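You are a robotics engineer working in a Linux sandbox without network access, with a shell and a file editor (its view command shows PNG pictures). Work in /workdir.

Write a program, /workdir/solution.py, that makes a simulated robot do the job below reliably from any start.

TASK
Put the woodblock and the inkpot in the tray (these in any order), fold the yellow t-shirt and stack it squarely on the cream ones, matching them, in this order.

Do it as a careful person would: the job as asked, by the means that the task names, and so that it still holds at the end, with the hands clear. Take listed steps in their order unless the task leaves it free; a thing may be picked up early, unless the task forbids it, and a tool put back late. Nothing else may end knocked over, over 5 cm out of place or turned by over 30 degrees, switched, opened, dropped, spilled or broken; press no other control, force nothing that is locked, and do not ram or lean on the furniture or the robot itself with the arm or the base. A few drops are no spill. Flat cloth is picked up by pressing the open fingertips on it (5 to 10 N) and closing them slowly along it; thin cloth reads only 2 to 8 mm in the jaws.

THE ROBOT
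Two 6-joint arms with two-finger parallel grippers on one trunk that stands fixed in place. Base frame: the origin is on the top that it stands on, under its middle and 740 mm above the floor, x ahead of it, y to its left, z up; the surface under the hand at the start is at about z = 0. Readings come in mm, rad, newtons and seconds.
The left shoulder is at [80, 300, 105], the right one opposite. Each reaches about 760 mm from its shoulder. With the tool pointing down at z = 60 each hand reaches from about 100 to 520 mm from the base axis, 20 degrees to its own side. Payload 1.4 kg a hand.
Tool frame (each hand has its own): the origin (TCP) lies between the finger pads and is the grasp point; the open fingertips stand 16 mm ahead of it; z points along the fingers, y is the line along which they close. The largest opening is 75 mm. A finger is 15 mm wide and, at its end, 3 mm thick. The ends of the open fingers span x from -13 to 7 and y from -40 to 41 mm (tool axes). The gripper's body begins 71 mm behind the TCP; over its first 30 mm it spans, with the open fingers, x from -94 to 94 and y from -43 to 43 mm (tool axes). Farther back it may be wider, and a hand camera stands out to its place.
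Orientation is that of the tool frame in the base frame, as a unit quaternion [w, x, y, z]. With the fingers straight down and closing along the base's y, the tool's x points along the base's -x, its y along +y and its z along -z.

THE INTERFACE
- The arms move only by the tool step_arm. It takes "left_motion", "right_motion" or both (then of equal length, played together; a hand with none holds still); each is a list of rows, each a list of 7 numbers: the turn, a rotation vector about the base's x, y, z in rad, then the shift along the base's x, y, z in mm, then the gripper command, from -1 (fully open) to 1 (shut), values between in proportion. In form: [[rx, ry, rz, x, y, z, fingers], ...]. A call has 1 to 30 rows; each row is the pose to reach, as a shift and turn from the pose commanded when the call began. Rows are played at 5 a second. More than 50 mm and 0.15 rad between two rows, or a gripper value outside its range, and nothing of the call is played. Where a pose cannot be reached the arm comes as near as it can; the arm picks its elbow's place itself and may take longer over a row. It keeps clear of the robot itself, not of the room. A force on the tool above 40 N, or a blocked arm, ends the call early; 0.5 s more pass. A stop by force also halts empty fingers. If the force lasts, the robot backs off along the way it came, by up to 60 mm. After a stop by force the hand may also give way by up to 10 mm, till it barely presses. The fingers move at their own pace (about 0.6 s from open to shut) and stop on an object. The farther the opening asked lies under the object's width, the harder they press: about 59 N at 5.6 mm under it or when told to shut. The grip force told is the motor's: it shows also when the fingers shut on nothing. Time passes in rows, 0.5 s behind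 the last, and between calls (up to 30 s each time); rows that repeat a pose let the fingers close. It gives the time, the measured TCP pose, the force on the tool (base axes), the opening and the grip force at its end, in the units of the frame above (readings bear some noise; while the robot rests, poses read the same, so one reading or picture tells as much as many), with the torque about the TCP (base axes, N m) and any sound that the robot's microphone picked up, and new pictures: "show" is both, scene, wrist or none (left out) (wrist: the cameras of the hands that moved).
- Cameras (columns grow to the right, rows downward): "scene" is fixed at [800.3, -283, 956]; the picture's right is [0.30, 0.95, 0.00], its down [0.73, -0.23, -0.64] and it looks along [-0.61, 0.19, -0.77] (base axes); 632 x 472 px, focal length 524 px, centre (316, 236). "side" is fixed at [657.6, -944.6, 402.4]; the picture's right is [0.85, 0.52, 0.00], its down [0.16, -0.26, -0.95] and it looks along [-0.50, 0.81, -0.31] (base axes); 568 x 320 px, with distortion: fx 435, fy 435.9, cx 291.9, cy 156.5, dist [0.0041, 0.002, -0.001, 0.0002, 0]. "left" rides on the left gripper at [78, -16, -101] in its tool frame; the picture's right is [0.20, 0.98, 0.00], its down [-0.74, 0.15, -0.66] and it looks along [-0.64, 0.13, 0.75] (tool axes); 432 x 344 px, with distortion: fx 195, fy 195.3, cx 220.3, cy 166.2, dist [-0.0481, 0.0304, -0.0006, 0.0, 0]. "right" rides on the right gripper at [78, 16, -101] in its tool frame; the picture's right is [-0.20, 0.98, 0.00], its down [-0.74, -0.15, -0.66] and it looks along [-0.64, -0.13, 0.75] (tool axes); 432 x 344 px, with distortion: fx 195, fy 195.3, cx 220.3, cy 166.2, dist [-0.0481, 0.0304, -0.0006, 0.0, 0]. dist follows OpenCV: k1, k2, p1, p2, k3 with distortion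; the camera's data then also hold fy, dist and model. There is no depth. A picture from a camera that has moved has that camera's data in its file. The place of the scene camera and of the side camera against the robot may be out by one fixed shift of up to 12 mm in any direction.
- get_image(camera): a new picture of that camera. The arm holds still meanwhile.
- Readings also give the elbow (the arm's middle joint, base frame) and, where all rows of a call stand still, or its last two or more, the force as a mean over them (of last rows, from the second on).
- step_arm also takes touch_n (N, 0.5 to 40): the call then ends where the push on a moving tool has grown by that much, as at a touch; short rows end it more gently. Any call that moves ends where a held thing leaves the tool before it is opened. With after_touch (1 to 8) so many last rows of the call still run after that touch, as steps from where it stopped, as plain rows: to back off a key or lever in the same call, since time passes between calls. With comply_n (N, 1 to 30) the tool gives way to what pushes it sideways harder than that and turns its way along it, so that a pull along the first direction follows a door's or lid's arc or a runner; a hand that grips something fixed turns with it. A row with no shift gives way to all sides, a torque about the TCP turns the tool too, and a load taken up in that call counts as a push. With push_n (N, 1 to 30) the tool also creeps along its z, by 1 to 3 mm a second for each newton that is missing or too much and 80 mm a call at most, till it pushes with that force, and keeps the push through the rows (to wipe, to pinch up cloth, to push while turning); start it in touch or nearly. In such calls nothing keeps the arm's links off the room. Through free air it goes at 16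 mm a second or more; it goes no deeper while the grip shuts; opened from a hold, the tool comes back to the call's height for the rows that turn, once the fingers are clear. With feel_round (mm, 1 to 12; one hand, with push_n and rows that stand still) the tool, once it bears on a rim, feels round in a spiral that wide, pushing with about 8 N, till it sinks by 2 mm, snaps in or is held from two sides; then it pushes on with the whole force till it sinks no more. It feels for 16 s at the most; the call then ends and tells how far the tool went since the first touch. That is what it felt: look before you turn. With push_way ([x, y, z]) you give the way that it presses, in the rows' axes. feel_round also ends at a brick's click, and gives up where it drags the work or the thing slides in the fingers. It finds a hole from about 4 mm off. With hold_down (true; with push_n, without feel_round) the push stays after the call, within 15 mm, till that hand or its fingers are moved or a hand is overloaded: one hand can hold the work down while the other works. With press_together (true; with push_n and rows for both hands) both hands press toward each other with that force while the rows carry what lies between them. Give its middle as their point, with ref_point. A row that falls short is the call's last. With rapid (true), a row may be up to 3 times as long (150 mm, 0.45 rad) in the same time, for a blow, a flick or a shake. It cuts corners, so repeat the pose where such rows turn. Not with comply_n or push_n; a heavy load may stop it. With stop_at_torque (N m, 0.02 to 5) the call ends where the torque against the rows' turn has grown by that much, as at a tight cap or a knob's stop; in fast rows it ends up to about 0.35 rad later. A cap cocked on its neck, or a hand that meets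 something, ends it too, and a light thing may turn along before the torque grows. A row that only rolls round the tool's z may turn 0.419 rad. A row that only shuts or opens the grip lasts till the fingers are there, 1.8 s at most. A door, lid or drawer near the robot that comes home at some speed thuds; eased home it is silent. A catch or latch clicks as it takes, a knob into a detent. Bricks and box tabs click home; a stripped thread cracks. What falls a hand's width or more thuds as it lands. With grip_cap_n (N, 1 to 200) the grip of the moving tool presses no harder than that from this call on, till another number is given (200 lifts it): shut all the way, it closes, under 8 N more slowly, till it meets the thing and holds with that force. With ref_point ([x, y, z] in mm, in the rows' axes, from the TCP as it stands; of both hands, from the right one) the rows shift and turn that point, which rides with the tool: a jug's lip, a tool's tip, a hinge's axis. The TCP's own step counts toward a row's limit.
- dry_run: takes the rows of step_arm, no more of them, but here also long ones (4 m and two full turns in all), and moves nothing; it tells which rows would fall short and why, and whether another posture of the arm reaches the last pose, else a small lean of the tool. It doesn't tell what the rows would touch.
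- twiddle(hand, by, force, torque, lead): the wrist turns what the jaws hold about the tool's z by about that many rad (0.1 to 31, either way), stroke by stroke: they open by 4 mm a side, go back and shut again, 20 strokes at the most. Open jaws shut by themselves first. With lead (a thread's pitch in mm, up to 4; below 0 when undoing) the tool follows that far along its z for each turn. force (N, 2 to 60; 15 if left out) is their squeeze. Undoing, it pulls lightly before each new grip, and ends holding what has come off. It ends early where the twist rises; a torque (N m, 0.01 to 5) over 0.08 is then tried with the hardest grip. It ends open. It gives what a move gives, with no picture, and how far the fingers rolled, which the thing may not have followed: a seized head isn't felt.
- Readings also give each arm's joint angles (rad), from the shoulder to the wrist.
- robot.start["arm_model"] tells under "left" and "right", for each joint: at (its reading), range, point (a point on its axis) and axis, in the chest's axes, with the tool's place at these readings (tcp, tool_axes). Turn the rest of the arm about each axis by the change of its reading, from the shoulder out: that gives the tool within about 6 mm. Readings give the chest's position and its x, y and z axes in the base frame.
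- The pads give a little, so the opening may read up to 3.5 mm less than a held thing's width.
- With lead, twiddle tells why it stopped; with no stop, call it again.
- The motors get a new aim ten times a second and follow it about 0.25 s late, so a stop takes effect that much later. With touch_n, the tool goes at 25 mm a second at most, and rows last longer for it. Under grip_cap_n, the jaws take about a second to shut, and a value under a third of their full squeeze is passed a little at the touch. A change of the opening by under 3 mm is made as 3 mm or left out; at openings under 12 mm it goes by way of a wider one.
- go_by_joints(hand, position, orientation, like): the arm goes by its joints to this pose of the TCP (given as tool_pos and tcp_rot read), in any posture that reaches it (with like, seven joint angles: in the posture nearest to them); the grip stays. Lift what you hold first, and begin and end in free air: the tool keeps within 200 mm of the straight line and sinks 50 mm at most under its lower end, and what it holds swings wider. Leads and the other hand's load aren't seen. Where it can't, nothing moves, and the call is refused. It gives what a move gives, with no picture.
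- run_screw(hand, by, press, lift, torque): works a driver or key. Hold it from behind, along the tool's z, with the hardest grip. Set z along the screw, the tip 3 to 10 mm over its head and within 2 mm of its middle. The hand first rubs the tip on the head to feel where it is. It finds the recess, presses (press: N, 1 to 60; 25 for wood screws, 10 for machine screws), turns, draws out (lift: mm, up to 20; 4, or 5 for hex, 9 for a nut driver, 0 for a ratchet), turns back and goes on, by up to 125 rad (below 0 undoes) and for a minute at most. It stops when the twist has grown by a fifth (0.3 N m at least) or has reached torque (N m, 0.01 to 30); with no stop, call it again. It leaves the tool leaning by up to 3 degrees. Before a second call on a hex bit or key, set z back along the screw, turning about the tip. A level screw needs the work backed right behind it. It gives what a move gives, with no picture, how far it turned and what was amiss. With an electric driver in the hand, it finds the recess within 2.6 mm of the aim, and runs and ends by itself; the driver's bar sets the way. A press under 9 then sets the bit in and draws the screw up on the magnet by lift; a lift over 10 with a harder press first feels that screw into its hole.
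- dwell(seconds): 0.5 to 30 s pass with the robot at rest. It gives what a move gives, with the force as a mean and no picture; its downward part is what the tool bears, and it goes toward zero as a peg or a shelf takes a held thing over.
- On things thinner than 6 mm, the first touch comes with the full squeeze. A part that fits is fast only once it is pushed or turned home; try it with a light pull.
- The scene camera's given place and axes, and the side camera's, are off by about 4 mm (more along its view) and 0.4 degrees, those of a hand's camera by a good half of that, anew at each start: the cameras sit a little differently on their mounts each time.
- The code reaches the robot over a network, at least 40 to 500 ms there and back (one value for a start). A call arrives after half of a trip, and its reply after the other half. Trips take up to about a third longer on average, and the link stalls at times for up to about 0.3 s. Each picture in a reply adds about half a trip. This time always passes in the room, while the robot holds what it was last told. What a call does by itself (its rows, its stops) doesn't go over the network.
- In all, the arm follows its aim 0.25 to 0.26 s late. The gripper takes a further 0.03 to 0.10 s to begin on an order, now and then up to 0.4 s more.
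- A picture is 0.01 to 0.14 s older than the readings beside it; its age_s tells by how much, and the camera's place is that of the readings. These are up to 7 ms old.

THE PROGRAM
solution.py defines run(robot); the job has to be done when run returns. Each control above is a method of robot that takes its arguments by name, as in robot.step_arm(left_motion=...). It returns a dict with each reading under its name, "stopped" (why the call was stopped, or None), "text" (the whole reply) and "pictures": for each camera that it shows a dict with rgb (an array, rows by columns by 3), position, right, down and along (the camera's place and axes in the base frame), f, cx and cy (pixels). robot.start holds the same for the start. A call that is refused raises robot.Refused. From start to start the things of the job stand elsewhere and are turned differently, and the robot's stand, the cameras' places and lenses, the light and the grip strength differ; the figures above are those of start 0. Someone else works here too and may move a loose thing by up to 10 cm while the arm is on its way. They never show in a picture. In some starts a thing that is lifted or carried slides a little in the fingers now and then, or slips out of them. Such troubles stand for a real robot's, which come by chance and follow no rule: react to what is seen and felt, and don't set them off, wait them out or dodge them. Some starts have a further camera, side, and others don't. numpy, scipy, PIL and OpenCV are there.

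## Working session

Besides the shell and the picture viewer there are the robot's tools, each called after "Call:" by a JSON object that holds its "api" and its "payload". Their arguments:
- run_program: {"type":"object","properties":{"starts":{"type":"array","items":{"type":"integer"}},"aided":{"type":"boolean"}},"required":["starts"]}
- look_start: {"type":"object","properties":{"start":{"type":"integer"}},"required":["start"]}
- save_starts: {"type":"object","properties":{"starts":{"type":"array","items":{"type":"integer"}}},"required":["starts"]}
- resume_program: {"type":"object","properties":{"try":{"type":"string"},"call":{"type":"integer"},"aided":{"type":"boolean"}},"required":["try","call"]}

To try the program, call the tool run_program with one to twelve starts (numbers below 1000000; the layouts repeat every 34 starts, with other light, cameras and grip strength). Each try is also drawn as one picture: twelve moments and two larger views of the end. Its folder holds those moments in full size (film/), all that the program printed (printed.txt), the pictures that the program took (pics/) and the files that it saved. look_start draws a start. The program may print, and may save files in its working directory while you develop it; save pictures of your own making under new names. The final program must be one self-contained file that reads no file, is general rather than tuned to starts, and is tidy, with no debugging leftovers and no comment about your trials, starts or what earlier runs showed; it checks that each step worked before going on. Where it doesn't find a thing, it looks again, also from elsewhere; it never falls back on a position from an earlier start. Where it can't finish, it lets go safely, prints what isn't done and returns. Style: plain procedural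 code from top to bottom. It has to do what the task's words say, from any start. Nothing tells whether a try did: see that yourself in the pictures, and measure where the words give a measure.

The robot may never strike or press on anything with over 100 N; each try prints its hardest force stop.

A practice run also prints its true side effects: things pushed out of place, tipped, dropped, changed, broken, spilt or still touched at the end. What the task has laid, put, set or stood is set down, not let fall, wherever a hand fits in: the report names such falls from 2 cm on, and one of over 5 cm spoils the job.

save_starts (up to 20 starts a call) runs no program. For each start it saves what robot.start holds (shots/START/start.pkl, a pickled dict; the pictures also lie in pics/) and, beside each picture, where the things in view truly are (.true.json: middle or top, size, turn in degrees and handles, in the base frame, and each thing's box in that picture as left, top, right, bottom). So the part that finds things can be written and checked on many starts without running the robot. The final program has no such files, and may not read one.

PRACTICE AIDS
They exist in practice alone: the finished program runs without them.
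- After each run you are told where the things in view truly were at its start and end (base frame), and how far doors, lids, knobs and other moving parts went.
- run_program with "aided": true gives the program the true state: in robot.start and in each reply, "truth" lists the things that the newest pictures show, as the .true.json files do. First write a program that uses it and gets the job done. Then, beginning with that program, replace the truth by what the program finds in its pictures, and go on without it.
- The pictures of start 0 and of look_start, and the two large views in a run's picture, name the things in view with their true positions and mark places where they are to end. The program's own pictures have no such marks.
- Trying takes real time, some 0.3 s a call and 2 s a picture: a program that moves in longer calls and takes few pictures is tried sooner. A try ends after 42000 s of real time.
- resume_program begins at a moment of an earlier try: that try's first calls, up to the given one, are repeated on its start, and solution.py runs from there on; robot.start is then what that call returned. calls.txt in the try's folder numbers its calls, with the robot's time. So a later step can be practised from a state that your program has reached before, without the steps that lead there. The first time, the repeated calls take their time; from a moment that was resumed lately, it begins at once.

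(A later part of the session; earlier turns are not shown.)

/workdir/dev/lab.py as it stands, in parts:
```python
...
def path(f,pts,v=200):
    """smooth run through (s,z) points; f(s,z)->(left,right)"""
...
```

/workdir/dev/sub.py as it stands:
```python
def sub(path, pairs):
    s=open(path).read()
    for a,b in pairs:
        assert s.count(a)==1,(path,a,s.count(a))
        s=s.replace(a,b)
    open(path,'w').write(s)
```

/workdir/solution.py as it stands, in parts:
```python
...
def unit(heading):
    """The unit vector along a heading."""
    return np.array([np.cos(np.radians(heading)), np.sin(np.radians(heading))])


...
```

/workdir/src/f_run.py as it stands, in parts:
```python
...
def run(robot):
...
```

```bash
cd /workdir; cat src/c_hands.py src/d_things.py
```

```text
# ---------------------------------------------------------------- moves of the hands

TRAVEL, HOVER = 140.0, 36.0


def here(hand):
    """Where a hand stands, as a waypoint."""
    return np.array([*tip_of(hand), attitude_of(hand)[0]])


def holds(hand):
    """Whether a hand is shut on something."""
    return now["opening"][hand] == 0 and now[hand + "_grip_width"] > 0.5


def swing(hand, goal, yaw, opening):
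    """Waypoints up to the height of travel and round the arm's base to goal."""
    start = here(hand)
    start[2] = max(start[2], TRAVEL)
    polar = [(np.linalg.norm(point[:2] - BASE[hand][:2]), radial(hand, point), point[2], roll - radial(hand, point))
             for point, roll in ((start, start[3]), (np.asarray(goal), yaw))]
    return [start] + [(*(BASE[hand][:2] + r * unit(heading)), z, heading + roll, opening)
                      for r, heading, z, roll in np.linspace(*polar, 4)[1:]]


def hidden(balls, points):
    """Which of the points an arm hides from the scene camera."""
    rays = points - now["scene"]["position"]
    rays /= np.linalg.norm(rays, axis=1, keepdims=True)
    centres = balls - now["scene"]["position"]
    return ((centres ** 2).sum(1) - (rays @ centres.T) ** 2 < (RADII + 15) ** 2).any(1)


def parking(hand, points):
    """Waypoints to the nearest place where an arm hides least of these points."""
    options = []
    for heading in range(-105, 61, 15) if hand == "right" else range(-30, 61, 15):
        for reach in (220, 380) if heading <= 30 else (220,):
            tip = np.array([*(BASE[hand][:2] + reach * unit(heading)), 170])
            strain, balls = arm_shape(hand, tip, attitude(heading, 10, 0))
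            cost = hidden(balls, points).mean() + np.linalg.norm(tip - tip_of(hand)) / 8000
            options.append((cost + strain / 10 + (abs(tip[1]) < 140), heading, *tip))
    _, heading, *tip = min(options)
    return swing(hand, tip, heading, now["opening"][hand])


def clear_view(frame, length, width, z):
    """The scene camera's picture of a rectangle, taken with the arms out of the way; of two if one will not do."""
    points = at_height([placed(frame, a * length, b * width) for a in np.linspace(-0.5, 0.5, 9)
                        for b in np.linspace(-0.5, 0.5, 9)], z)
    pictures = []
    while len(pictures) < 2 and len(points) > 4:
        move({hand: parking(hand, points) for hand in HANDS}, 600, show="scene")
        pictures.append(look("scene"))
        points = points[hidden(balls_of("left"), points) | hidden(balls_of("right"), points)]
    first, last = pictures[0], pictures[-1]
    return first | {key: np.where(first["free"], first[key], last[key]) for key in ("warm", "golden", "bright", "free")}


def views(frame, length, width, z):
    """Pictures of a rectangle, as many as it takes: the scene camera's, then a hand's from several places."""
    yield clear_view(frame, length, width, z)
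    hand = "left" if frame[1] > -100 else "right"
    for y in frame[1] + np.array([0, -150, 150]):
        spot = (330, np.clip(y, BASE[hand][1] - 350, BASE[hand][1] + 300), 230)
        move(giving_way({hand: swing(hand, spot, radial(hand, spot), 75)}), 500, wait=1, show="wrist")
        yield look(hand)


def locate(name, frame, length, width, misses=()):
    """The frame of a rigid thing that is expected in or near a rectangle."""
    for camera in views(frame, length, width, 20):
        found = find(name, camera, misses=misses)
        if found is not None:
            return found
    raise Trouble(f"the {name} is nowhere to be seen")


def let_go(hands, opening, **options):
    """Opens the fingers and draws them back and up; a tilted hand rises so that its lower finger does not dig in."""
    rows = {}
    for hand in hands:
        tip, axes, width = tip_of(hand), tool_axes(hand), now[hand + "_grip_width"]
        lift = (opening - width) / 2 * abs(axes[2, 1])
        rows[hand] = [(tip - back * axes[:, 2] + [0, 0, rise + lift], axes, width + share * (opening - width))
                      for back, rise, share in ((0, 0, 0.6), (0, 0, 1), (12, 3, 1), (25, 20, 1))]
    play(rows, **options)


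def giving_way(ways):
    """The ways, and one for the other hand: if it holds cloth, it stays and may tilt; else it steps aside if near."""
    for hand, outward in zip(HANDS, (1, -1)):
        if hand not in ways and holds(hand):
            return ways | {hand: [tip_of(hand)]}
        if hand not in ways:
            edge = max(outward * point[1] for point in ways[OTHER[hand]]) + 260
            if outward * tip_of(hand)[1] < edge:
                return ways | {hand: swing(hand, (290, outward * max(edge + 30, 300), 170), 0, now["opening"][hand])}
    return ways


def hover(points, yaws, z, opening, **wishes):
    """Brings open hands just over their points, each with the easiest of its yaws; returns their leans."""
    _, yaws, leans = best_grips({hand: grip_options(hand, (*points[hand], z), yaws[hand], wishes.get(hand, 0))
                                 for hand in points})
    ways = {hand: swing(hand, (*point, 110 + z / 2), yaws[hand], opening) + [(*point, z + HOVER, yaws[hand], opening)]
            for hand, point in points.items()}
    move(giving_way(ways), 500, leans, wait=1, show="wrist")
    return leans


def pinch(points, z, leans, opening, widths, force, nudges):
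    """Presses the open fingertips on the cloth and shuts them.

    A hand that holds less or more than widths tries again, shifted by the first or the second of its nudges.
    """
    for tries_left in (2, 1, 0):
        aims = {}
        for hand, point in points.items():
            # A leaning hand slides forward as it presses.
            aim = point - leans[hand] / 4 * unit(here(hand)[3])
            aims[hand] = [(*aim, max(tip_of(hand)[2], z + 25), here(hand)[3], opening), (*aim, z + 7)]
        move(giving_way(aims), 100, {hand: leans[hand] for hand in points})
        play({hand: [(tip_of(hand), tool_axes(hand), share * opening) for share in (1, 1, 1, 0.6, 0.25, 0)]
              for hand in points}, push_n=force, push_way=[0, 0, -1])
        if now["stopped"]:
            play({hand: [(tip_of(hand), tool_axes(hand), 0)] for hand in points})
        held = {hand: now[hand + "_grip_width"] for hand in points}
        now.setdefault("notes", []).append(("held", held))  # dev
        points = {hand: point + nudges[hand][int(held[hand] > widths[1])] for hand, point in points.items()
                  if held[hand] < 1.1 or tries_left and not widths[0] <= held[hand] <= widths[1]}
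        if not points:
            return
        let_go(points, opening)
        force = 10
    raise Trouble("the fingers do not get hold of the shirt")


def carry(ways, speed, **options):
    """Moves hands that hold the shirt, and makes sure that they still do."""
    move(ways, speed, **options)
    if not all(holds(hand) or now["opening"][hand] > 0 for hand in ways):
        raise Trouble("the shirt has slipped out of the fingers")


def upright(hand, waypoint):
    """The lean with which a hand can end level at a waypoint; none where that would strain the arm."""
    cost, _, leans = best_grips({hand: grip_options(hand, waypoint[:3], [(waypoint[3], 0)])})
    return leans if cost < 1.5 else {}


def reach(frame, hand, along, radius):
    """How far to the left of a frame's axis, so far along it, a hand is at this radius from its arm's base."""
    base = in_frame(frame, BASE[hand])
    return base[1] + np.sqrt(max(radius ** 2 - (along - base[0]) ** 2, 0))


# ---------------------------------------------------------------- the things that go in the tray

# How high above its foot each thing is gripped, and how far it is lifted to pass over the tray's rim.
GRIP_HEIGHT = {"inkpot": 15.0, "woodblock": 5.0}
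LIFT = {"inkpot": 54.0, "woodblock": 49.0}
# The open fingers' outline (tool axes, from their tips) about as high up as the pile's top.
FINGER_OUTLINE = np.array([[x, y, -42] for x in (7, -48) for y in (-56, 0, 56)], float)


def grip_for(name, frame, pile):
    """The easiest yaw and lean for the left hand to take a thing with, clear of the pile."""
    if name == "inkpot":
        yaws = [(radial("left", frame) + roll, 0) for roll in range(-105, 106, 15)]
    else:
        the_long_way = [(yaw, 0.6) for yaw, _ in yaws_for("left", frame, frame[2], 0)]
        yaws = yaws_for("left", frame, frame[2] + 90, 0) + the_long_way
    options = []
    for each in yaws:
        for cost, yaw, lean, _ in grip_options("left", (*frame[:2], GRIP_HEIGHT[name]), [each]):
            outline = in_frame(pile, frame[:2] + FINGER_OUTLINE @ attitude(yaw, lean, 0)[:2].T)
            room = (abs(outline) - [PILE_LENGTH / 2, PILE_WIDTH / 2]).max(1).min()
            options.append((cost + barrier(room, 15, 0), yaw, lean))
    return min(options)[1:]


def pick_up(name, frame, pile):
    """Closes in on a thing under the left hand's camera and grips it. Tells whether it holds it."""
    yaw, lean = grip_for(name, frame, pile)
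    way, height = swing("left", (*frame[:2], TRAVEL), yaw, 75), 62.0
    aside = {"right": swing("right", (280, -330, 170), 0, 75)} if tip_of("right")[1] > -280 else {}
    for _ in range(6):
        move(aside | {"left": way + [(*frame[:2], height, yaw)]}, 500, {"left": lean}, wait=1, show="wrist")
        aside = {}
        seen = find(name, look("left"), (tip_of("left"), 130))
        if seen is None:
            return False
        askew = 0 if name == "inkpot" else wrap(2 * (seen[2] - frame[2])) / 2
        steady = np.linalg.norm(seen[:2] - frame[:2]) < (25 if height > 30 else 10) and abs(askew) < 12
        if steady and height < 30:
            play({"left": [(tip_of("left"), tool_axes("left"), 0)] * 2}, grip_cap_n=40)
            return 28 < now["left_grip_width"] < 54
        frame = seen
        if steady:
            yaw += askew
            way, height = [(*frame[:2], 55, yaw)], GRIP_HEIGHT[name]
        else:
            yaw, lean = grip_for(name, frame, pile)
            way, height = [(*tip_of("left")[:2], 75), (*frame[:2], 75, yaw)], 62.0
    return False


def set_down(name, across, pile):
    """Carries what the left hand holds low over the table, and sets it in the tray so far from its middle."""
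    start, held_lean, tray = tip_of("left"), attitude_of("left")[1], now["tray"]
    corner = placed(tray, 15, max(140, in_frame(tray, placed(pile, -PILE_LENGTH / 2, PILE_WIDTH / 2))[1] + 56))
    low = start[2] + (25 if in_frame(tray, start)[1] > 130 else LIFT[name])
    way = [(*start[:2], low - 12), (*start[:2], low), (*(corner + 0.25 * (start[:2] - corner)), low)]
    for tries_left in (2, 1, 0):
        slot = placed(tray, 0, across)
        options = grip_options("left", (*slot, start[2] + 30), yaws_for("left", slot, tray[2] + 90, 10))
        _, yaw, lean, _ = min(options, key=lambda option: option[0] + ((option[2] - held_lean) / 25) ** 2)
        high = start[2] + LIFT[name] + 24 * abs(np.sin(np.radians(lean - held_lean)))
        way += [(*corner, high, yaw)] if way else []
        move({"left": way + [(*slot, high, yaw)]}, 160, {"left": lean}, wait=1, show="wrist")
        if "left the tool" in now["text"] or now["left_grip_width"] < 28:
            break
        seen = find("tray", look("left"), (tip_of("left"), 160))
        if seen is None:
            move({"left": [(*corner, high), (*start[:2], low), start]}, 160, {"left": held_lean}, wait=1)
            break
        steady, way = np.linalg.norm(seen[:2] - tray[:2]) < 35, []
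        tray = now["tray"] = seen
        if steady or not tries_left:
            slot = placed(tray, 0, across)
            move({"left": [(*slot, high), (*slot, high - LIFT[name] + TRAY_FLOOR)]}, 80, {"left": lean}, wait=1)
            break
    let_go(["left"], max(now["left_grip_width"], 36) + 13, show="wrist")


def stow(name, across, pile):
    """Puts a thing in the tray, so far from its middle. Returns how far from there it is seen to lie."""
    misses = []
    frame = find(name, now["overview"])
    for _ in range(7):
        if frame is None:
            frame = locate(name, np.array([*placed(pile, -40, 200), pile[2]]), 380, 340, misses)
        if (abs(in_frame(now["tray"], frame)) < [24, 72]).all():
            return in_frame(now["tray"], frame)[1]
        if pick_up(name, frame, pile):
            set_down(name, across, pile)
            frame = find(name, look("left"), (placed(now["tray"], 0, across), 35), TRAY_FLOOR)
        else:
            misses += [frame] if now["opening"]["left"] else []
            let_go(["left"], 75)
            frame = None
        if frame is None:
            now["tray"] = locate("tray", now["tray"], 140, 240)
    raise Trouble(f"the {name} could not be put in the tray")
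```

```bash
cd /workdir; cat src/e_shirt.py src/f_run.py
```

```text
# ---------------------------------------------------------------- the shirt

# From the shirt's middle: where its shoulders are held (and how far inside its edge), and the line of the left fold.
SHOULDERS, INSET, FOLD_LINE = {"left": 111.0, "right": -128.0}, 5.0, 87.0
# The halved shirt: its length, how far from its ends the hands take it, and how far to the pile's right it lies.
LENGTH, FROM_END, SHIFT = 228.0, {"left": 27.0, "right": 79.0}, 42.0
# The hands' way that halves the shirt: how far beyond the collar's place, how high above the pile, what share
# of HEM_LAG the right hand stays behind, and what share of HEM_SLANT both keep to the left.
HALVING = [(70, 420, 1, 1), (170, 370, 1, 0.7), (258, 307, 1, 0.2), (266, 228, 0.3, 0), (256, 217, 0.3, 0)]
HEM_LAG, HEM_SLANT = 45.0, 35.0
# The hands' way that folds the sides: how far left of the pile's middle, how high above it, and the left one's lag.
FOLDING = [(60, 372, 16), (40, 295, 16), (-106, 162, 8), (-101, 154, 8), (61, 28, 0), (71, 12, 0)]
LAST_HOLD = FOLDING[-1][0]
# The heading along which the cuff that is taken sticks out of the heap.
SLEEVE_HEADING = 108.0


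def see_shirt(frame, length, width, z):
    """A map of the shirt, which is expected in or near this rectangle."""
    for camera in views(frame, length, width, z):
        shirt = shirt_map(camera, z)
        if (shirt > 0).sum() > 1000:
            return shirt
    raise Trouble("the shirt is nowhere to be seen")


def find_cuff():
    """The end of the heap's sleeve that lies toward the left arm."""
    heap = GRID[shirt_map(now["overview"], 20) > 0]
    if len(heap) < 1000:
        heap = GRID[see_shirt(BASE["right"] + [240, -150, 0], 400, 600, 20) > 0]
    return end_of(see_shirt((*heap.mean(0), 0), 300, 340, 3), SLEEVE_HEADING, 32)


def take_cuff():
    """Pinches the middle of that sleeve's cuff with the right hand. Returns where."""
    for _ in range(3):
        expected = find_cuff()
        yaw = min(15, radial("right", expected) + 80)
        leans = hover({"right": expected}, {"right": [(yaw, 0)]}, 0, 34)
        corner = end_of(shirt_map(look("right"), 3), SLEEVE_HEADING, 32, expected)
        if corner is not None and np.linalg.norm(corner - expected) < 45:
            cuff = corner + 20 * unit(SLEEVE_HEADING + 97)
            pinch({"right": cuff}, 0, leans, 34, (1.5, 9), 8, {"right": [-8 * unit(SLEEVE_HEADING)] * 2})
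            return cuff
    raise Trouble("the sleeve is not to be seen")


def drag_out(pile):
    """Drags the heap by its sleeve till it lies beside the pile, which draws the collar and the shoulders out.

    Returns the frame in which the collar is to be expected.
    """
    cuff, yaw = take_cuff(), here("right")[3]
    # A heap near the robot is first drawn outward, so that the right hand finds room at its shoulder.
    outward = max(270 - cuff[0], 0)
    beside_pile = min(placed(pile, -70, -62)[1], max(cuff[1] + 290, -40))
    end = np.array([372 + 0.27 * outward, max(beside_pile, cuff[1] + 220)])
    first = cuff + 60 * unit(95 if cuff[0] > 230 or cuff[1] > -300 else 50)
    second = (335 + 0.66 * outward, max(first[1] + 30, end[1] - 178 - 0.15 * outward))
    # The sleeve stays taut as it comes down, so that its cuff does not fall on the shoulder.
    low, last_leg = 16 + np.clip(in_frame(pile, end)[1] + 180, 0, PILE_TOP), unit(58)
    spots = [(*first, 190), (*second, 145), (*(end - 80 * last_leg), 128), (*(end - 28 * last_leg), low + 40),
             (*end, low)]
    # On its way the hand turns as far as its wrist allows, which takes the twist out of the sleeve.
    way = [(*cuff, 190, yaw)] + [(*spot, min(radial("right", spot) + 108, yaw + 170)) for spot in spots]
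    aside = [here("left"), here("left"), (290, max(end[1] + 270, 220), 170, 0)]
    carry({"right": way, "left": aside}, 250, leans=upright("right", way[-1]))
    let_go(["right"], 40)
    return np.array([*end, 0]) - [150, 175, 6] + outward * np.array([-0.25, 0.25, -0.14])


def see_collar(guess):
    """The frame of the collar, which is expected near guess."""
    for camera in views((*placed(guess, 70, 0), guess[2]), 240, 460, 4):
        misfit, collar = find_collar(shirt_map(camera, 4), guess, np.array([50, 50, 22]), (-128, 128), 12)
        now.setdefault("notes", []).append(("collar1", misfit, collar, guess))  # dev
        if misfit < 6:
            return collar
    raise Trouble("the collar is not to be seen")


def shoulder_point(collar, across):
    """A point just inside the shirt's upper edge, so far from its middle, and the heading from the edge inward."""
    inward = collar[2] - np.sign(across) * 25
    return placed(collar, np.interp(abs(across), EDGE_ACROSS, EDGE_BELOW), across) + INSET * unit(inward), inward


def aim_at_shoulder(hand, collar):
    """Where to pinch a shoulder, as the hand that hovers over it sees it."""
    shirt = shirt_map(look(hand), 4) * (np.linalg.norm(GRID - tip_of(hand)[:2], axis=-1) < 125)
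    closer = find_collar(shirt, collar, np.array([17, 17, 5]), (-125, 125), 4.5)[1]
    now.setdefault("notes", []).append(("collar2", 0, in_frame(collar, closer)))  # dev
    return inside_edge(shirt, *shoulder_point(closer, SHOULDERS[hand]), INSET, 20)


def take_shoulders(collar, target):
    """Pinches both shoulders, with yaws that also serve for laying the shirt down with its collar at target."""
    points, yaws, nudges = {}, {}, {}
    for hand, across in SHOULDERS.items():
        points[hand], inward = shoulder_point(collar, across)
        end = (*placed(target, *in_frame(collar, points[hand])), PILE_TOP)
        yaws[hand] = [(yaw, cost + grip_options(hand, end, [(yaw + target[2] - collar[2], 0)])[0][0])
                      for yaw, cost in yaws_for(hand, points[hand], inward + 10 * (hand == "left"), 25)]
        to_neck = unit(heading_of(collar[:2] - points[hand]))
        nudges[hand] = (5 * to_neck + 7 * unit(inward), 8 * to_neck - 4 * unit(inward))
    leans = hover(points, yaws, 0, 60)
    pinch({hand: aim_at_shoulder(hand, collar) for hand in HANDS}, 0, leans, 28, (1.1, 3.6), 8, nudges)


def halve(target):
    """Hangs the shirt from its shoulders and lays it down, its collar at target and its lower half under its chest.

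    Returns the frame in which the collar has been laid.
    """
    line = tip_of("left") - tip_of("right")
    places = {hand: shoulder_point((0, 0, 0), across)[0] for hand, across in SHOULDERS.items()}
    between = places["left"] - places["right"]
    taut = (np.linalg.norm(line[:2]) - np.linalg.norm(between)) / 2 + 2
    ways = {}
    # The hem hangs narrower than it is, and its right part touches down later, beside the pile.
    for hand, outward, lag in (("left", 1, 0), ("right", -1, HEM_LAG)):
        below, across = places[hand] + [0, outward * taut]
        yaw = here(hand)[3] + target[2] + heading_of(between) - heading_of(line)
        first = max(10 - lag, reach(target - [0, 0, 90], hand, -across - HEM_SLANT, 225))
        path = [(first, HEM_SLANT, 495 - below), (first, HEM_SLANT, 440 - below)]
        path += [(max(along - behind * lag, first + 45), slant * HEM_SLANT, height - below)
                 for along, height, behind, slant in HALVING]
        path += [(below + 18, 0, 28), (below, 0, 8)]
        path = [(*placed(target, along, across + aside), PILE_TOP + height, yaw) for along, aside, height in path]
        ways[hand] = [tip_of(hand) + [0, 0, 90], (370, tip_of(hand)[1], 440), (340, path[0][1], path[0][2])] + path
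    leans = best_grips({hand: grip_options(hand, way[-2][:3], [(way[-2][3], 0)]) for hand, way in ways.items()})[2]
    carry({hand: ways[hand][:4] for hand in HANDS}, 300, wait=3)
    carry({hand: ways[hand][4:-3] for hand in HANDS}, 200, wait=1)
    carry({hand: ways[hand][-3:-1] for hand in HANDS}, 200, leans=leans)
    carry({hand: ways[hand][-1:] for hand in HANDS}, 100, leans=leans)
    heading = heading_of(tip_of("left") - tip_of("right")) - heading_of(between)
    collar = np.mean([placed((*tip_of(hand)[:2], heading), *-places[hand]) for hand in HANDS], 0)
    let_go(HANDS, 34)
    return np.append(collar, heading)


def halved_length(collar):
    """How far from its collar the halved shirt's fold lies."""
    shirt = see_shirt((*placed(collar, LENGTH / 2, 0), collar[2]), 280, 360, PILE_TOP + 10)
    lengths = [320 - edge_along(shirt, placed(collar, 320, across), collar[2] + 180, 200) for across in (0, 60, 90)]
    now.setdefault("notes", []).append(("lengths", lengths, collar))  # dev
    length = np.nanmedian(lengths + [LENGTH])
    if abs(length - LENGTH) > 65:
        raise Trouble("the shirt has not come to lie in half")
    return length


def take_side(collar, length, offsets):
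    """Pinches the halved shirt through all its layers on the line of its left fold. Returns the frame of its middle."""
    ends = []
    for hand, end, inward, inset, least in (("left", length, -1, 27, 3.0), ("right", 0, 1, 52, 3.8)):
        point = placed(collar, end + inward * FROM_END[hand], FOLD_LINE + offsets[hand])
        leans = hover({hand: point}, {hand: yaws_for(hand, point, collar[2] + 90, 15)}, PILE_TOP, 60, right=18)
        closer = inside_edge(shirt_map(look(hand), PILE_TOP + 10), point, collar[2] + 90 - 90 * inward, inset, 22)
        now.setdefault("notes", []).append(("aim", hand, in_frame(collar, point), in_frame(collar, closer)))  # dev
        point += 0.8 * (closer - point)
        pinch({hand: point}, PILE_TOP, leans, 60, (least, 60), 10, {hand: [12 * inward * unit(collar[2])] * 2})
        ends.append(in_frame(collar, point)[0] - inward * FROM_END[hand])
    return np.array([*placed(collar, np.mean(ends), 0), collar[2]])


def fold_sides(middle, pile, offsets):
    """Hangs the halved shirt from the line of its left fold and lays it on the pile, both sides under its middle."""
    ways = {}
    # The end without the sleeve touches down later, so its hand stays behind the other.
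    for hand, taut, lags in (("left", 2, True), ("right", -8, False)):
        along, held = in_frame(middle, tip_of(hand))
        spots = [(*placed(middle, along, held - aside), height) for aside, height in ((20, 100), (50, 300))]
        spots += [(*placed(pile, along + taut, across + lag * lags + offsets[hand]), height)
                  for across, height, lag in FOLDING]
        ways[hand] = [(x, y, PILE_TOP + height, here(hand)[3] + pile[2] - middle[2]) for x, y, height in spots]
    # The right hand ends upright; the left one makes room.
    leans = upright("right", ways["right"][-1])
    carry({hand: ways[hand][:3] for hand in HANDS}, 250, wait=5)
    carry({hand: ways[hand][3:5] for hand in HANDS}, 200, wait=1)
    carry({hand: ways[hand][5:7] for hand in HANDS}, 200, leans=leans)
    carry({hand: ways[hand][7:] for hand in HANDS}, 100, leans=leans)
    let_go(HANDS, 24)


def pat(pile):
    """Presses the loops of the folds flat, all round the stack."""
    spots = [placed(pile, *spot) for spot in ((-50, 68), (20, 68), (84, 68), (84, 0), (84, -68), (20, -68), (-50, -68))]
    for hand in HANDS:
        mine = [spot for spot in spots if (hand == "left") == (np.linalg.norm(spot - BASE["left"][:2]) < 530)]
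        if mine:
            hover({hand: mine[0]}, {hand: [(radial(hand, mine[0]), 0)]}, PILE_TOP + 30, 30)
            move({hand: [(*spot, PILE_TOP + height, radial(hand, spot))
                         for spot in mine for height in (66, 8, 8, 8, 66, 66)]}, 350)


def flaws(pile):
    """What is seen to be wrong with the folded shirt's outline, in words; empty if it is neat."""
    camera = clear_view(pile, 330, 300, PILE_TOP + 6)
    shirt = np.minimum(shirt_map(camera, PILE_TOP + 6), shirt_map(camera, PILE_TOP + 20))
    points = in_frame(pile, GRID[shirt > 0])
    if len(points) < 2000:
        return ["it is not seen on the pile"]
    low, high = np.percentile(points, [0.1, 99.9], axis=0)
    size = np.array([PILE_LENGTH, PILE_WIDTH])
    fill = cv2.contourArea(cv2.convexHull(points.astype(np.float32))) / np.prod(high - low)
    now.setdefault("notes", []).append(("outline", low, high, fill * 100))  # dev
    checks = {"its size is not that of the pile": abs(high - low - size).max() > 25,
              "its edges are not those of the pile": max(abs(low + size / 2).max(), abs(high - size / 2).max()) > 25,
              "it is not square": fill < 0.84}
    return [words for words, wrong in checks.items() if wrong]


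def sight_pile(pile):
    """Each hand looks at the pile's corner where it will lay the shirt.

    Returns how far the scene camera is out, and how far to the left of that each hand has to aim.
    """
    errors = {}
    for hand, along in (("left", 80), ("right", -60)):
        point = placed(pile, along, LAST_HOLD)
        yaws = yaws_for(hand, point, pile[2] + 90, 15)
        if grip_options(hand, (*point, PILE_TOP + 18), yaws)[0][0] < 2:
            hover({hand: point}, {hand: yaws}, PILE_TOP - 18, 75)
            error = in_frame(pile, pile_beside(hand, pile))
            now.setdefault("notes", []).append(("sight", hand, error, pile.copy()))  # dev
            errors |= {hand: error} if np.linalg.norm(error) < 42 else {}
    mean = 0.9 * np.mean(list(errors.values()) or [[0, 0]], 0)
    offsets = {hand: 0.9 * errors[hand][1] - mean[1] if hand in errors else 0.0 for hand in HANDS}
    return np.append(placed(pile, *mean) - pile[:2], 0), offsets


# ---------------------------------------------------------------- the board that bears the tray and the pile

# How far from the tray the loaded board balances when it is pushed.
BALANCE, BALANCE_WITH_SHIRT = 104.0, 122.0


def survey(tray):
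    """Looks over the board round this frame. Returns the frames of the tray and the pile."""
    now["overview"] = clear_view((*placed(tray, 130, 60), 0), 380, 420, 30)
    seen = find("tray", now["overview"])
    tray = now["tray"] = locate("tray", tray, 200, 300) if seen is None else seen
    pile = find("pile", now["overview"], (placed(tray, 190, 0), 150))
    return tray, locate("pile", (*placed(tray, 190, 0), 0), 300, 300) if pile is None else pile


def board_under(tray, balance):
    """The board's frame, at the point where it balances."""
    return np.array([*placed(tray, balance, 0), tray[2]])


def push_board(board, goal, extra):
    """Pushes the board by its side with shut fingers, one stroke toward goal and extra beyond. Returns that stroke."""
    along, across = in_frame(board, goal)
    way, whole = np.sign(across), abs(across) + extra
    length = whole / np.ceil(whole / 125)
    forward = np.clip(along / abs(across), -0.27, 0.27) * unit(board[2]) + way * unit(board[2] + 90)
    # The board goes only a little slantwise, so on a long way it is steered toward its goal.
    bearing = wrap(heading_of(goal[:2] - board[:2]) - 90 * way)
    heading = goal[2] + np.clip(np.clip(goal[2], bearing - 5, bearing + 5) - goal[2], -whole / 25, whole / 25)
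    steer = np.clip(280 * (heading - board[2]) / length, -10, 22)
    touch = placed(board, way * steer, 0) - BOARD_WIDTH / 2 * forward
    corners = touch + np.outer([-52, 0, length, length - 28], forward)
    # The hand is tilted away from the pile, and its fingertips glide on the table.
    poses = list(product(HANDS, (0, -10, 10, 20)))
    costs = [abs(lean) / 50 + sum(arm_shape(hand, tip, attitude(board[2], lean, 15 * way))[0]
                                  for tip in at_height(corners[::2], HOVER)) for hand, lean in poses]
    hand, lean = poses[np.argmin(costs)]
    axes = attitude(board[2], lean, 15 * way)
    way_in = swing(hand, (*corners[0], 110), board[2], 0) + [(*corners[0], PILE_TOP + 15)]
    move(giving_way({hand: way_in}), 500, {hand: lean})
    play(soften({hand: [(tip, axes, 0) for tip in at_height([corners[0]] * 5, [50, 36, 24, 13, 5])]}))
    is_down = tip_of(hand)[2] < 20 and not now["stopped"]
    if is_down:
        legs = [np.linspace(a, b, count) for a, b, count in zip(corners, corners[1:], (5, int(length / 7) + 2, 3))]
        spots = at_height(np.vstack([corners[0], *legs]), tip_of(hand)[2])
        play({hand: [(tip, tool_axes(hand), 0) for tip in spots]}, push_n=1, push_way=[0, 0, -1])
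    play({hand: [(tip_of(hand) + [0, 0, rise], tool_axes(hand), rise / 2) for rise in (15, 45)]})
    now.setdefault("notes", []).append(("push", hand, lean, min(costs), length * forward))  # dev
    return length * forward * is_down


def slide_board(tray, balance, may_overshoot=False):
    """Slides the board till the tray on it stands at this frame."""
    goal, board = board_under(tray, balance), board_under(now["tray"], balance)
    extra, first = 14, in_frame(board, goal)[1]
    for _ in range(10):
        lack = in_frame(board, goal)[1]
        if abs(lack) < 20 or may_overshoot and lack * first < 0:
            return
        stroke = push_board(board, goal, extra)
        now["tray"] = locate("tray", now["tray"] + [*stroke, 0], 140, 260)
        before, board = board, board_under(now["tray"], balance)
        # The fingers fall short by about as much on each stroke.
        extra = np.clip(np.linalg.norm(stroke) - abs(in_frame(before, board)[1]), 0, 60)
        now.setdefault("notes", []).append(("slid", in_frame(board, goal), board[2] - goal[2]))  # dev
    raise Trouble("the board does not slide to its place")


def bring_near(frames, room):
    """Slides the board, by room at most, till the right hand reaches across the pile, the first of the frames on it.

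    Returns these frames as they lie then.
    """
    slant = np.clip(-10, frames[0][2] - 12, frames[0][2])
    lack = min(room, -reach(np.append(placed(frames[0], -42, 68), slant), "right", 0, 485))
    if lack < 45:
        return frames
    before = now["tray"] = locate("tray", now["tray"], 140, 240)
    slide_board(before + [*(lack * unit(slant - 90)), 0], BALANCE, may_overshoot=True)
    return [np.append(placed(now["tray"], *in_frame(before, frame)), frame[2] + now["tray"][2] - before[2])
            for frame in frames]


# ---------------------------------------------------------------- the job

def put_down():
    """Lowers whatever the hands still hold onto what lies below, and lets go."""
    ways = {}
    for hand in filter(holds, HANDS):
        along, across = in_frame(now["tray"], tip_of(hand))
        low = 15 + (abs(across) < 130) * (PILE_TOP if along > 60 else TRAY_FLOOR)
        ways[hand] = [(*tip_of(hand)[:2], min(tip_of(hand)[2], low))]
    if ways:
        move(ways, 150)
        let_go(ways, 65)


def stack_shirt(tray, pile):
    """Folds the shirt in half and then on both sides, on the pile; a far board is moved over for that, and back."""
    room = -in_frame(tray, find_cuff())[1] - BOARD_WIDTH / 2 - 195
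    try:
        bring_near([pile], room)
        pile = survey(now["tray"])[1]
        shift, offsets = sight_pile(pile)
        tray, pile, now["tray"], now["scene shift"] = tray + shift, pile + shift, now["tray"] + shift, shift
        target = np.append(placed(pile, -LENGTH / 2 - 10, -SHIFT), pile[2])
        now.setdefault("notes", []).append(("target", target, PILE_TOP, 1))  # dev
        take_shoulders(see_collar(drag_out(pile)), target)
        pile, collar = bring_near([pile, halve(target)], np.inf)
        middle = take_side(collar, halved_length(collar), offsets)
        fold_sides(middle, pile, offsets)
        pat(pile)
        wrong = flaws(pile)
    finally:
        put_down()
        slide_board(tray, BALANCE_WITH_SHIRT)
    if wrong:
        raise Trouble(f"the shirt is not neat: {', '.join(wrong)}")


def run(robot):
    now.update(robot.start, robot=robot, scene=robot.start["pictures"]["scene"], opening=dict.fromkeys(HANDS, 75.0))
    now["table"] = {name: table_hues(robot.start["pictures"][name]) for name in ("scene", *HANDS)}
    now["scene shift"] = np.zeros(3)
    left_to_do = ["put the inkpot in the tray", "put the woodblock in the tray", "fold and stack the shirt"]
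    try:
        tray = find("tray", look("scene"))
        pile = survey(locate("tray", np.array([250, 100, 0]), 300, 600) if tray is None else tray)[1]
        across = -40
        for name in ("inkpot", "woodblock"):
            across = np.copysign(40, -stow(name, across, pile))
            left_to_do.pop(0)
        play({"left": [(tip_of("left") + [0, 0, 10], tool_axes("left"), 60)]}, grip_cap_n=200)
        stack_shirt(*survey(now["tray"]))
    except (Trouble, robot.Refused) as trouble:
        put_down()
        print(f"Stopped: {trouble}. Not done: {'; '.join(left_to_do)}.")
```

```bash
cd /workdir; cat dev/spy.py dev/piles.py dev/var.py; cat dev/chk.sh; cat dev/lint.py
```

```text
# ---------------------------------------------------------------- practice logger
import pickle,time,os,sys
LOG=[];TRUTH={};TAG=['start'];VAR={}
class Spy:
    def __init__(s,robot): s.r=robot;s.Refused=robot.Refused;s.start=s.keep(robot.start,None)
    def keep(s,r,args):
        for x in r.get('truth') or []:
            n=x['name']
            if n=='tray' and 'top' in x: n='traytop'
            if n.startswith('folded'): n='cream%d'%(x['centre'][2]>30)
            TRUTH[n]=x
        q={k:v for k,v in r.items() if k!='pictures'};q['cams']={c:{k:v for k,v in p.items() if k!='rgb'} for c,p in (r.get('pictures') or {}).items()}
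        if LOG: LOG[-1]['notes']=now.pop('notes',[])+now.pop('fits',[])
        LOG.append(dict(tag=TAG[0],args=args,r=q,wall=time.time(),strain=now.pop('strain',None),opening=dict(now.get('opening',{})),state={k:now[k] for k in('scene shift',) if k in now}))
        with open('log.pkl','wb') as f: pickle.dump(LOG,f)
        if r.get('stopped') or 'out of reach' in r.get('text',''): print('STOP',TAG[0],r.get('stopped'),[l[:120] for l in r['text'].split('\n') if 'out of reach' in l])
        r={k:v for k,v in r.items() if k!='truth'};r.setdefault('pictures',{});return r
    def name(s):
        f=sys._getframe(2);ns=[]
        while f and f.f_code.co_name!='run': ns.append(f.f_code.co_name);f=f.f_back
        ns=[n for n in ns[::-1] if n not in('move','play','fold_shirt','stack_shirt','main','side_look')];TAG[0]='.'.join(ns[:1]+ns[1:][-1:])
    def step_arm(s,**k):
        s.name()
        if 'show' not in k:
            if TAG[0] in('halve.carry','fold_sides.carry') and not any(now['opening'].values()) and sum(e['tag']==TAG[0] and 'scene' in e['r']['cams'] for e in LOG)<2 and len(k['left_motion'])<30: k['show']='scene'
            elif TAG[0].endswith('.pinch') and k.get('push_n'): k['show']='wrist'
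        r=s.keep(s.r.step_arm(**k),k)
        if k.get('show')=='scene' and not any(now['opening'].values()) and 'side' in s.start['pictures'] and VAR.get('side',1): s.keep(s.r.get_image(camera='side'),{})
        return r
    def get_image(s,**k): s.name();return s.keep(s.r.get_image(**k),k)
def note(*a): now.setdefault('notes',[]).append(a)
def say(*a): note(*a);print(*[np.round(x,1) if isinstance(x,(float,np.ndarray,np.floating)) else x for x in a])
def side_look():
    if 'side' in now['robot'].start['pictures']: now['robot'].get_image(camera='side')
main=run
def run(robot):
    spy=Spy(robot)
    try:
        if 'before' in globals(): before(spy)
        main(spy)
        if 'after' in globals(): after()
    except Exception as e:
        import traceback;print('TROUBLE',repr(e)[:200],[t.lineno for t in traceback.extract_tb(e.__traceback__)])
    LOG[-1]['notes']=now.pop('notes',[])+now.pop('fits',[])
    with open('log.pkl','wb') as f: pickle.dump(LOG,f)
PILES=[(359,42),(431,231),(401,40),(430,-12),(412,34),(415,97),(362,-27),(394,28),(453,308),(339,78),(421,364),(409,147),(366,27),(382,62),(368,34),(388,93),(370,-19),(353,-2),(373,79),(410,190),(364,-21),(342,5),(389,-15),(433,110),(404,100),(398,7),(387,58),(371,-3),(378,4),(463,376),(370,-3),(356,91),(407,36),(402,20)]
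def truepile(): b=TRUTH['cream1'];return np.array([*b['centre'][:2],b['yaw']%180-90])
def layout(): c=TRUTH['cream1']['centre'] if 'cream1' in TRUTH else (0,0);return int(np.argmin([np.hypot(*np.subtract(p,c[:2])) for p in PILES]))
def report(t):
    y=TRUTH['yellow t-shirt'];c=in_frame(truepile(),y['corners']);note(t,c.min(0),c.max(0),in_frame(truepile(),y['neck']),y['top_z']-48)
def views(pile):
    move({'right':swing('right',(300,-330,170),0,50)},600)
    for a,b in((40,-40),(-70,40)):
        p=placed(pile,a,b);move({'left':swing('left',(*p,170),0,75)},500,show='wrist')


def before(spy):
    k=VAR['k']=layout() if 'cream1' in TRUTH else -1
_pat=pat;_flaws=flaws
def pat(pile):
    now['robot'].get_image(camera='scene');side_look()
    if TRUTH: report('laid')
    _pat(pile)
def flaws(pile):
    w=_flaws(pile);side_look()
    if TRUTH: report('end')
    views(pile)
    return w
#!/bin/bash
# chk.sh "starts a" "starts b": planner check without cloth
S='SET="find_collar=lambda s,g,d,h,b:(1,g);inside_edge=lambda s,p,i,n,d:p;flaws=lambda p:[];end_of=lambda s,h,r,n=None:np.array(TRUTH[\"yellow t-shirt\"][\"own_corners\"][2][:2])+[-5,12.]"'
NOCLOTH=1 dev/pair.sh "$S" "$1" "$S" "$2"
import ast,sys,builtins
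src=open('/workdir/solution.py').read();t=ast.parse(src)
names=[n for n in ast.walk(t) if isinstance(n,ast.Name)]
loads={n.id for n in names if isinstance(n.ctx,ast.Load)}
top=set()
for n in t.body:
    if isinstance(n,(ast.FunctionDef,ast.ClassDef)): top.add(n.name)
    elif isinstance(n,ast.Assign): top|={x.id for a in n.targets for x in ast.walk(a) if isinstance(x,ast.Name)}
    elif isinstance(n,(ast.Import,ast.ImportFrom)): top|={a.asname or a.name for a in n.names}
print('unused top',top-loads)
for f in t.body:
    if isinstance(f,ast.FunctionDef):
        st={n.id for n in ast.walk(f) if isinstance(n,ast.Name) and isinstance(n.ctx,ast.Store)}|{n.arg for n in ast.walk(f) if isinstance(n,ast.arg)}|{n.name for n in ast.walk(f) if isinstance(n,(ast.FunctionDef,ast.ExceptHandler)) and n is not f}
        ld={n.id for n in ast.walk(f) if isinstance(n,ast.Name) and isinstance(n.ctx,ast.Load)}
        if st-ld-{'_'}: print(f.name,'unused',st-ld-{'_'})
        if ld-st-top-set(dir(builtins)): print(f.name,'undefined',ld-st-top-set(dir(builtins)))
        if st&top: print(f.name,'shadows',st&top)
        if not ast.get_docstring(f): print(f.name,'no doc')
```

```bash
cd /workdir; cat dev/sub.py; sed -i 's/^def views(pile)/def wrist_views(pile)/' dev/piles.py; sed -i 's/    views(pile)/    wrist_views(pile)/' dev/var.py
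python3 - <<'E'
import sys;sys.path.insert(0,'dev')
from sub import sub
sub('src/c_hands.py',[("for reach in (220, 380)","for radius in (220, 380)"),("BASE[hand][:2] + reach * unit(heading)), 170]","BASE[hand][:2] + radius * unit(heading)), 170]")])
sub('src/f_run.py',[("def run(robot):\n","def run(robot):\n    \"\"\"Does the job, or prints what is left of it.\"\"\"\n")])
E
dev/build.sh; python3 dev/lint.py; awk 'length>120' solution.py | head; grep -n "flaws.views\|'views\|\.views" dev/*.py | head
dev/build.sh dev/spy.py dev/piles.py dev/var.py; cat dev/pair.sh; N="push slid" timeout 550 dev/chk.sh "9 21 7 14 22 24 5 23 10" "3 13 17 33 2 6 29 19"
```

```text
def sub(path, pairs):
    s=open(path).read()
    for a,b in pairs:
        assert s.count(a)==1,(path,a,s.count(a))
        s=s.replace(a,b)
    open(path,'w').write(s)
1185 solution.py
unused top {'run'}
1267 solution.py
#!/bin/bash
# pair.sh "env a" "starts a" "env b" "starts b"
cd /workdir; export Q=1
(eval "$1 OUT=/tmp/o0.png python3 dev/sim.py $2" >/tmp/a.txt 2>&1 & eval "$3 OUT=/tmp/o1.png python3 dev/sim.py $4" >/tmp/b.txt 2>&1; wait); cat /tmp/a.txt /tmp/b.txt | grep -v "strain {}"
[ -z "$NOCLOTH" ] && python3 -c "
import cv2,numpy as np
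cv2.imwrite('/workdir/pics/m.png',np.vstack([cv2.imread('/tmp/o%d.png'%k) for k in (0,1)]))"
true
start 9 time 125.3 calls 54 cpu 11.2 {} 

   strain {('drag_out.carry', 'r'): 4.8}
start 21 time 120.5 calls 53 cpu 9.2 {} 

start 7 time 109.5 calls 49 cpu 7.2 {} 

start 14 time 110.1 calls 49 cpu 9.4 {('take_side.hover', 'gap'): 13, ('fold_sides.let_go', 'gap'): 13} 

   strain {('halve.carry', 'r'): 2.9}
start 22 time 114.3 calls 51 cpu 10.3 {('halve.carry', 'right', 'unreach'): -0.09, ('take_side.pinch', 'gap'): 14, ('fold_sides.carry', 'gap'): 12, ('fold_sides.let_go', 'gap'): 9} 

   strain {('halve.carry', 'r'): 15.1}
start 24 time 148.1 calls 67 cpu 9.8 {} 
('push', 'left', 0, 0.0012500000000000002, array([ -7. , -80.5])) ('slid', array([ 4.4, 21.3]), 0.0) ('push', 'right', 0, 0.0012500000000000002, array([  9.3, 102.2])) ('slid', array([ -2.8, -23.4]), 1.0) ('push', 'left', 0, 0.0012500000000000002, array([  0.1, -23.6])) ('slid', array([1.1, 8.3]), 1.0)
Stopped: the tray is nowhere to be seen. Not done: fold and stack the shirt.
start 5 time 143.7 calls 65 cpu 10.8 {} 
('push', 'left', 0, 0.0012500000000000002, array([-16.6, -94.4])) ('slid', array([ 4.2, 19. ]), 0.0) ('push', 'right', 0, 0.0012500000000000002, array([ 20.5, 113.5]))
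start 23 time 162.3 calls 72 cpu 12.4 {} 
('push', 'left', 0, 0.0012500000000000002, array([-11.1, -63.2])) ('slid', array([ -1. , -43.9]), 0.0) ('push', 'left', 0, 0.0012500000000000002, array([ -7.9, -43.2])) ('slid', array([-1.1,  8.1]), 0.0) ('push', 'right', 0, 0.0012500000000000002, array([11.1, 67.3])) ('slid', array([ 5.9, 43.1]), 2.0) ('push', 'right', 0, 0.0012500000000000002, array([11.1, 42.1])) ('slid', array([  6. , -17.7]), 7.0)
start 10 time 200.7 calls 87 cpu 13.0 {} 
('push', 'left', 0, 0.0012500000000000002, array([ -5.8, -66.5])) ('slid', array([ -9.1, -43.8]), 0.0) ('push', 'left', 0, 0.0012500000000000002, array([ -3. , -44.7])) ('slid', array([0.8, 8.2]), 0.0) ('push', 'left', 0, 0.0012500000000000002, array([ -10.2, -117.1])) ('slid', array([-20.9, -92.5]), 0.0) ('push', 'left', 0, 0.0012500000000000002, array([ -7.8, -94.5])) ('slid', array([2.4, 8.5]), -1.0) ('push', 'right', 0, 0.0012500000000000002, array([ 10.5, 123.6])) ('slid', array([ 38.5, 230.2]), -4.0) ('push', 'right', 10, 0.20125, array([ 11.2, 117. ])) ('slid', array([ 19.6, 103.5]), -3.0) ('push', 'left', 0, 0.0012500000000000002, array([ 10.5, 104.8])) ('slid', array([-3.2, -9.9]), -2.0)
start 3 time 111.9 calls 51 cpu 9.7 {} 

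start 13 time 118.9 calls 52 cpu 8.8 {} 

start 17 time 110.1 calls 49 cpu 7.6 {} 

start 33 time 112.5 calls 51 cpu 9.0 {} 

start 2 time 109.3 calls 49 cpu 9.8 {} 

start 6 time 113.5 calls 51 cpu 8.9 {} 

start 29 time 221.1 calls 98 cpu 13.9 {('drag_out.clear_view', 'right', 'jump'): 0.81} 
('push', 'left', 10, 0.20125, array([-15. , -84.9])) ('slid', array([ -30.2, -147.7]), 0.0) ('push', 'left', 0, 0.0012500000000000002, array([-12.5, -74.3])) ('slid', array([-14.8, -67.6]), 0.0) ('push', 'left', 0, 0.0012500000000000002, array([-12.4, -68.1])) ('slid', array([1.8, 6.7]), 0.0) ('push', 'left', 0, 0.0012500000000000002, array([-11.3, -64.1])) ('slid', array([ -9. , -42.5]), 0.0) ('push', 'left', 0, 0.0012500000000000002, array([ -7.6, -42.7])) ('slid', array([0.7, 7.2]), 0.0) ('push', 'right', 0, 0.0012500000000000002, array([16.9, 95.8])) ('slid', array([ 58.5, 263.8]), 0.0) ('push', 'right', 0, 0.0012500000000000002, array([16.4, 88.6])) ('slid', array([ 33.2, 175.9]), -2.0) ('push', 'left', 10, 0.20125, array([16.7, 88.4])) ('slid', array([15.1, 78.1]), -1.0) ('push', 'left', 0, 0.0012500000000000002, array([13.7, 78.4])) ('slid', array([-1.6, -9.7]), 0.0)
start 19 time 159.7 calls 71 cpu 12.2 {} 
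('push', 'left', 0, 0.0012500000000000002, array([-15.2, -86.3])) ('slid', array([ -5.8, -64.7]), 0.0) ('push', 'left', 0, 0.0012500000000000002, array([-11.4, -63.9])) ('slid', array([1.3, 7.6]), 0.0) ('push', 'right', 0, 0.0012500000000000002, array([16.2, 90.1])) ('slid', array([29.3, 49.1]), 9.0) ('push', 'right', 0, 0.0012500000000000002, array([ 9.8, 49.9])) ('slid', array([ 14.8, -13.7]), 11.0)
```

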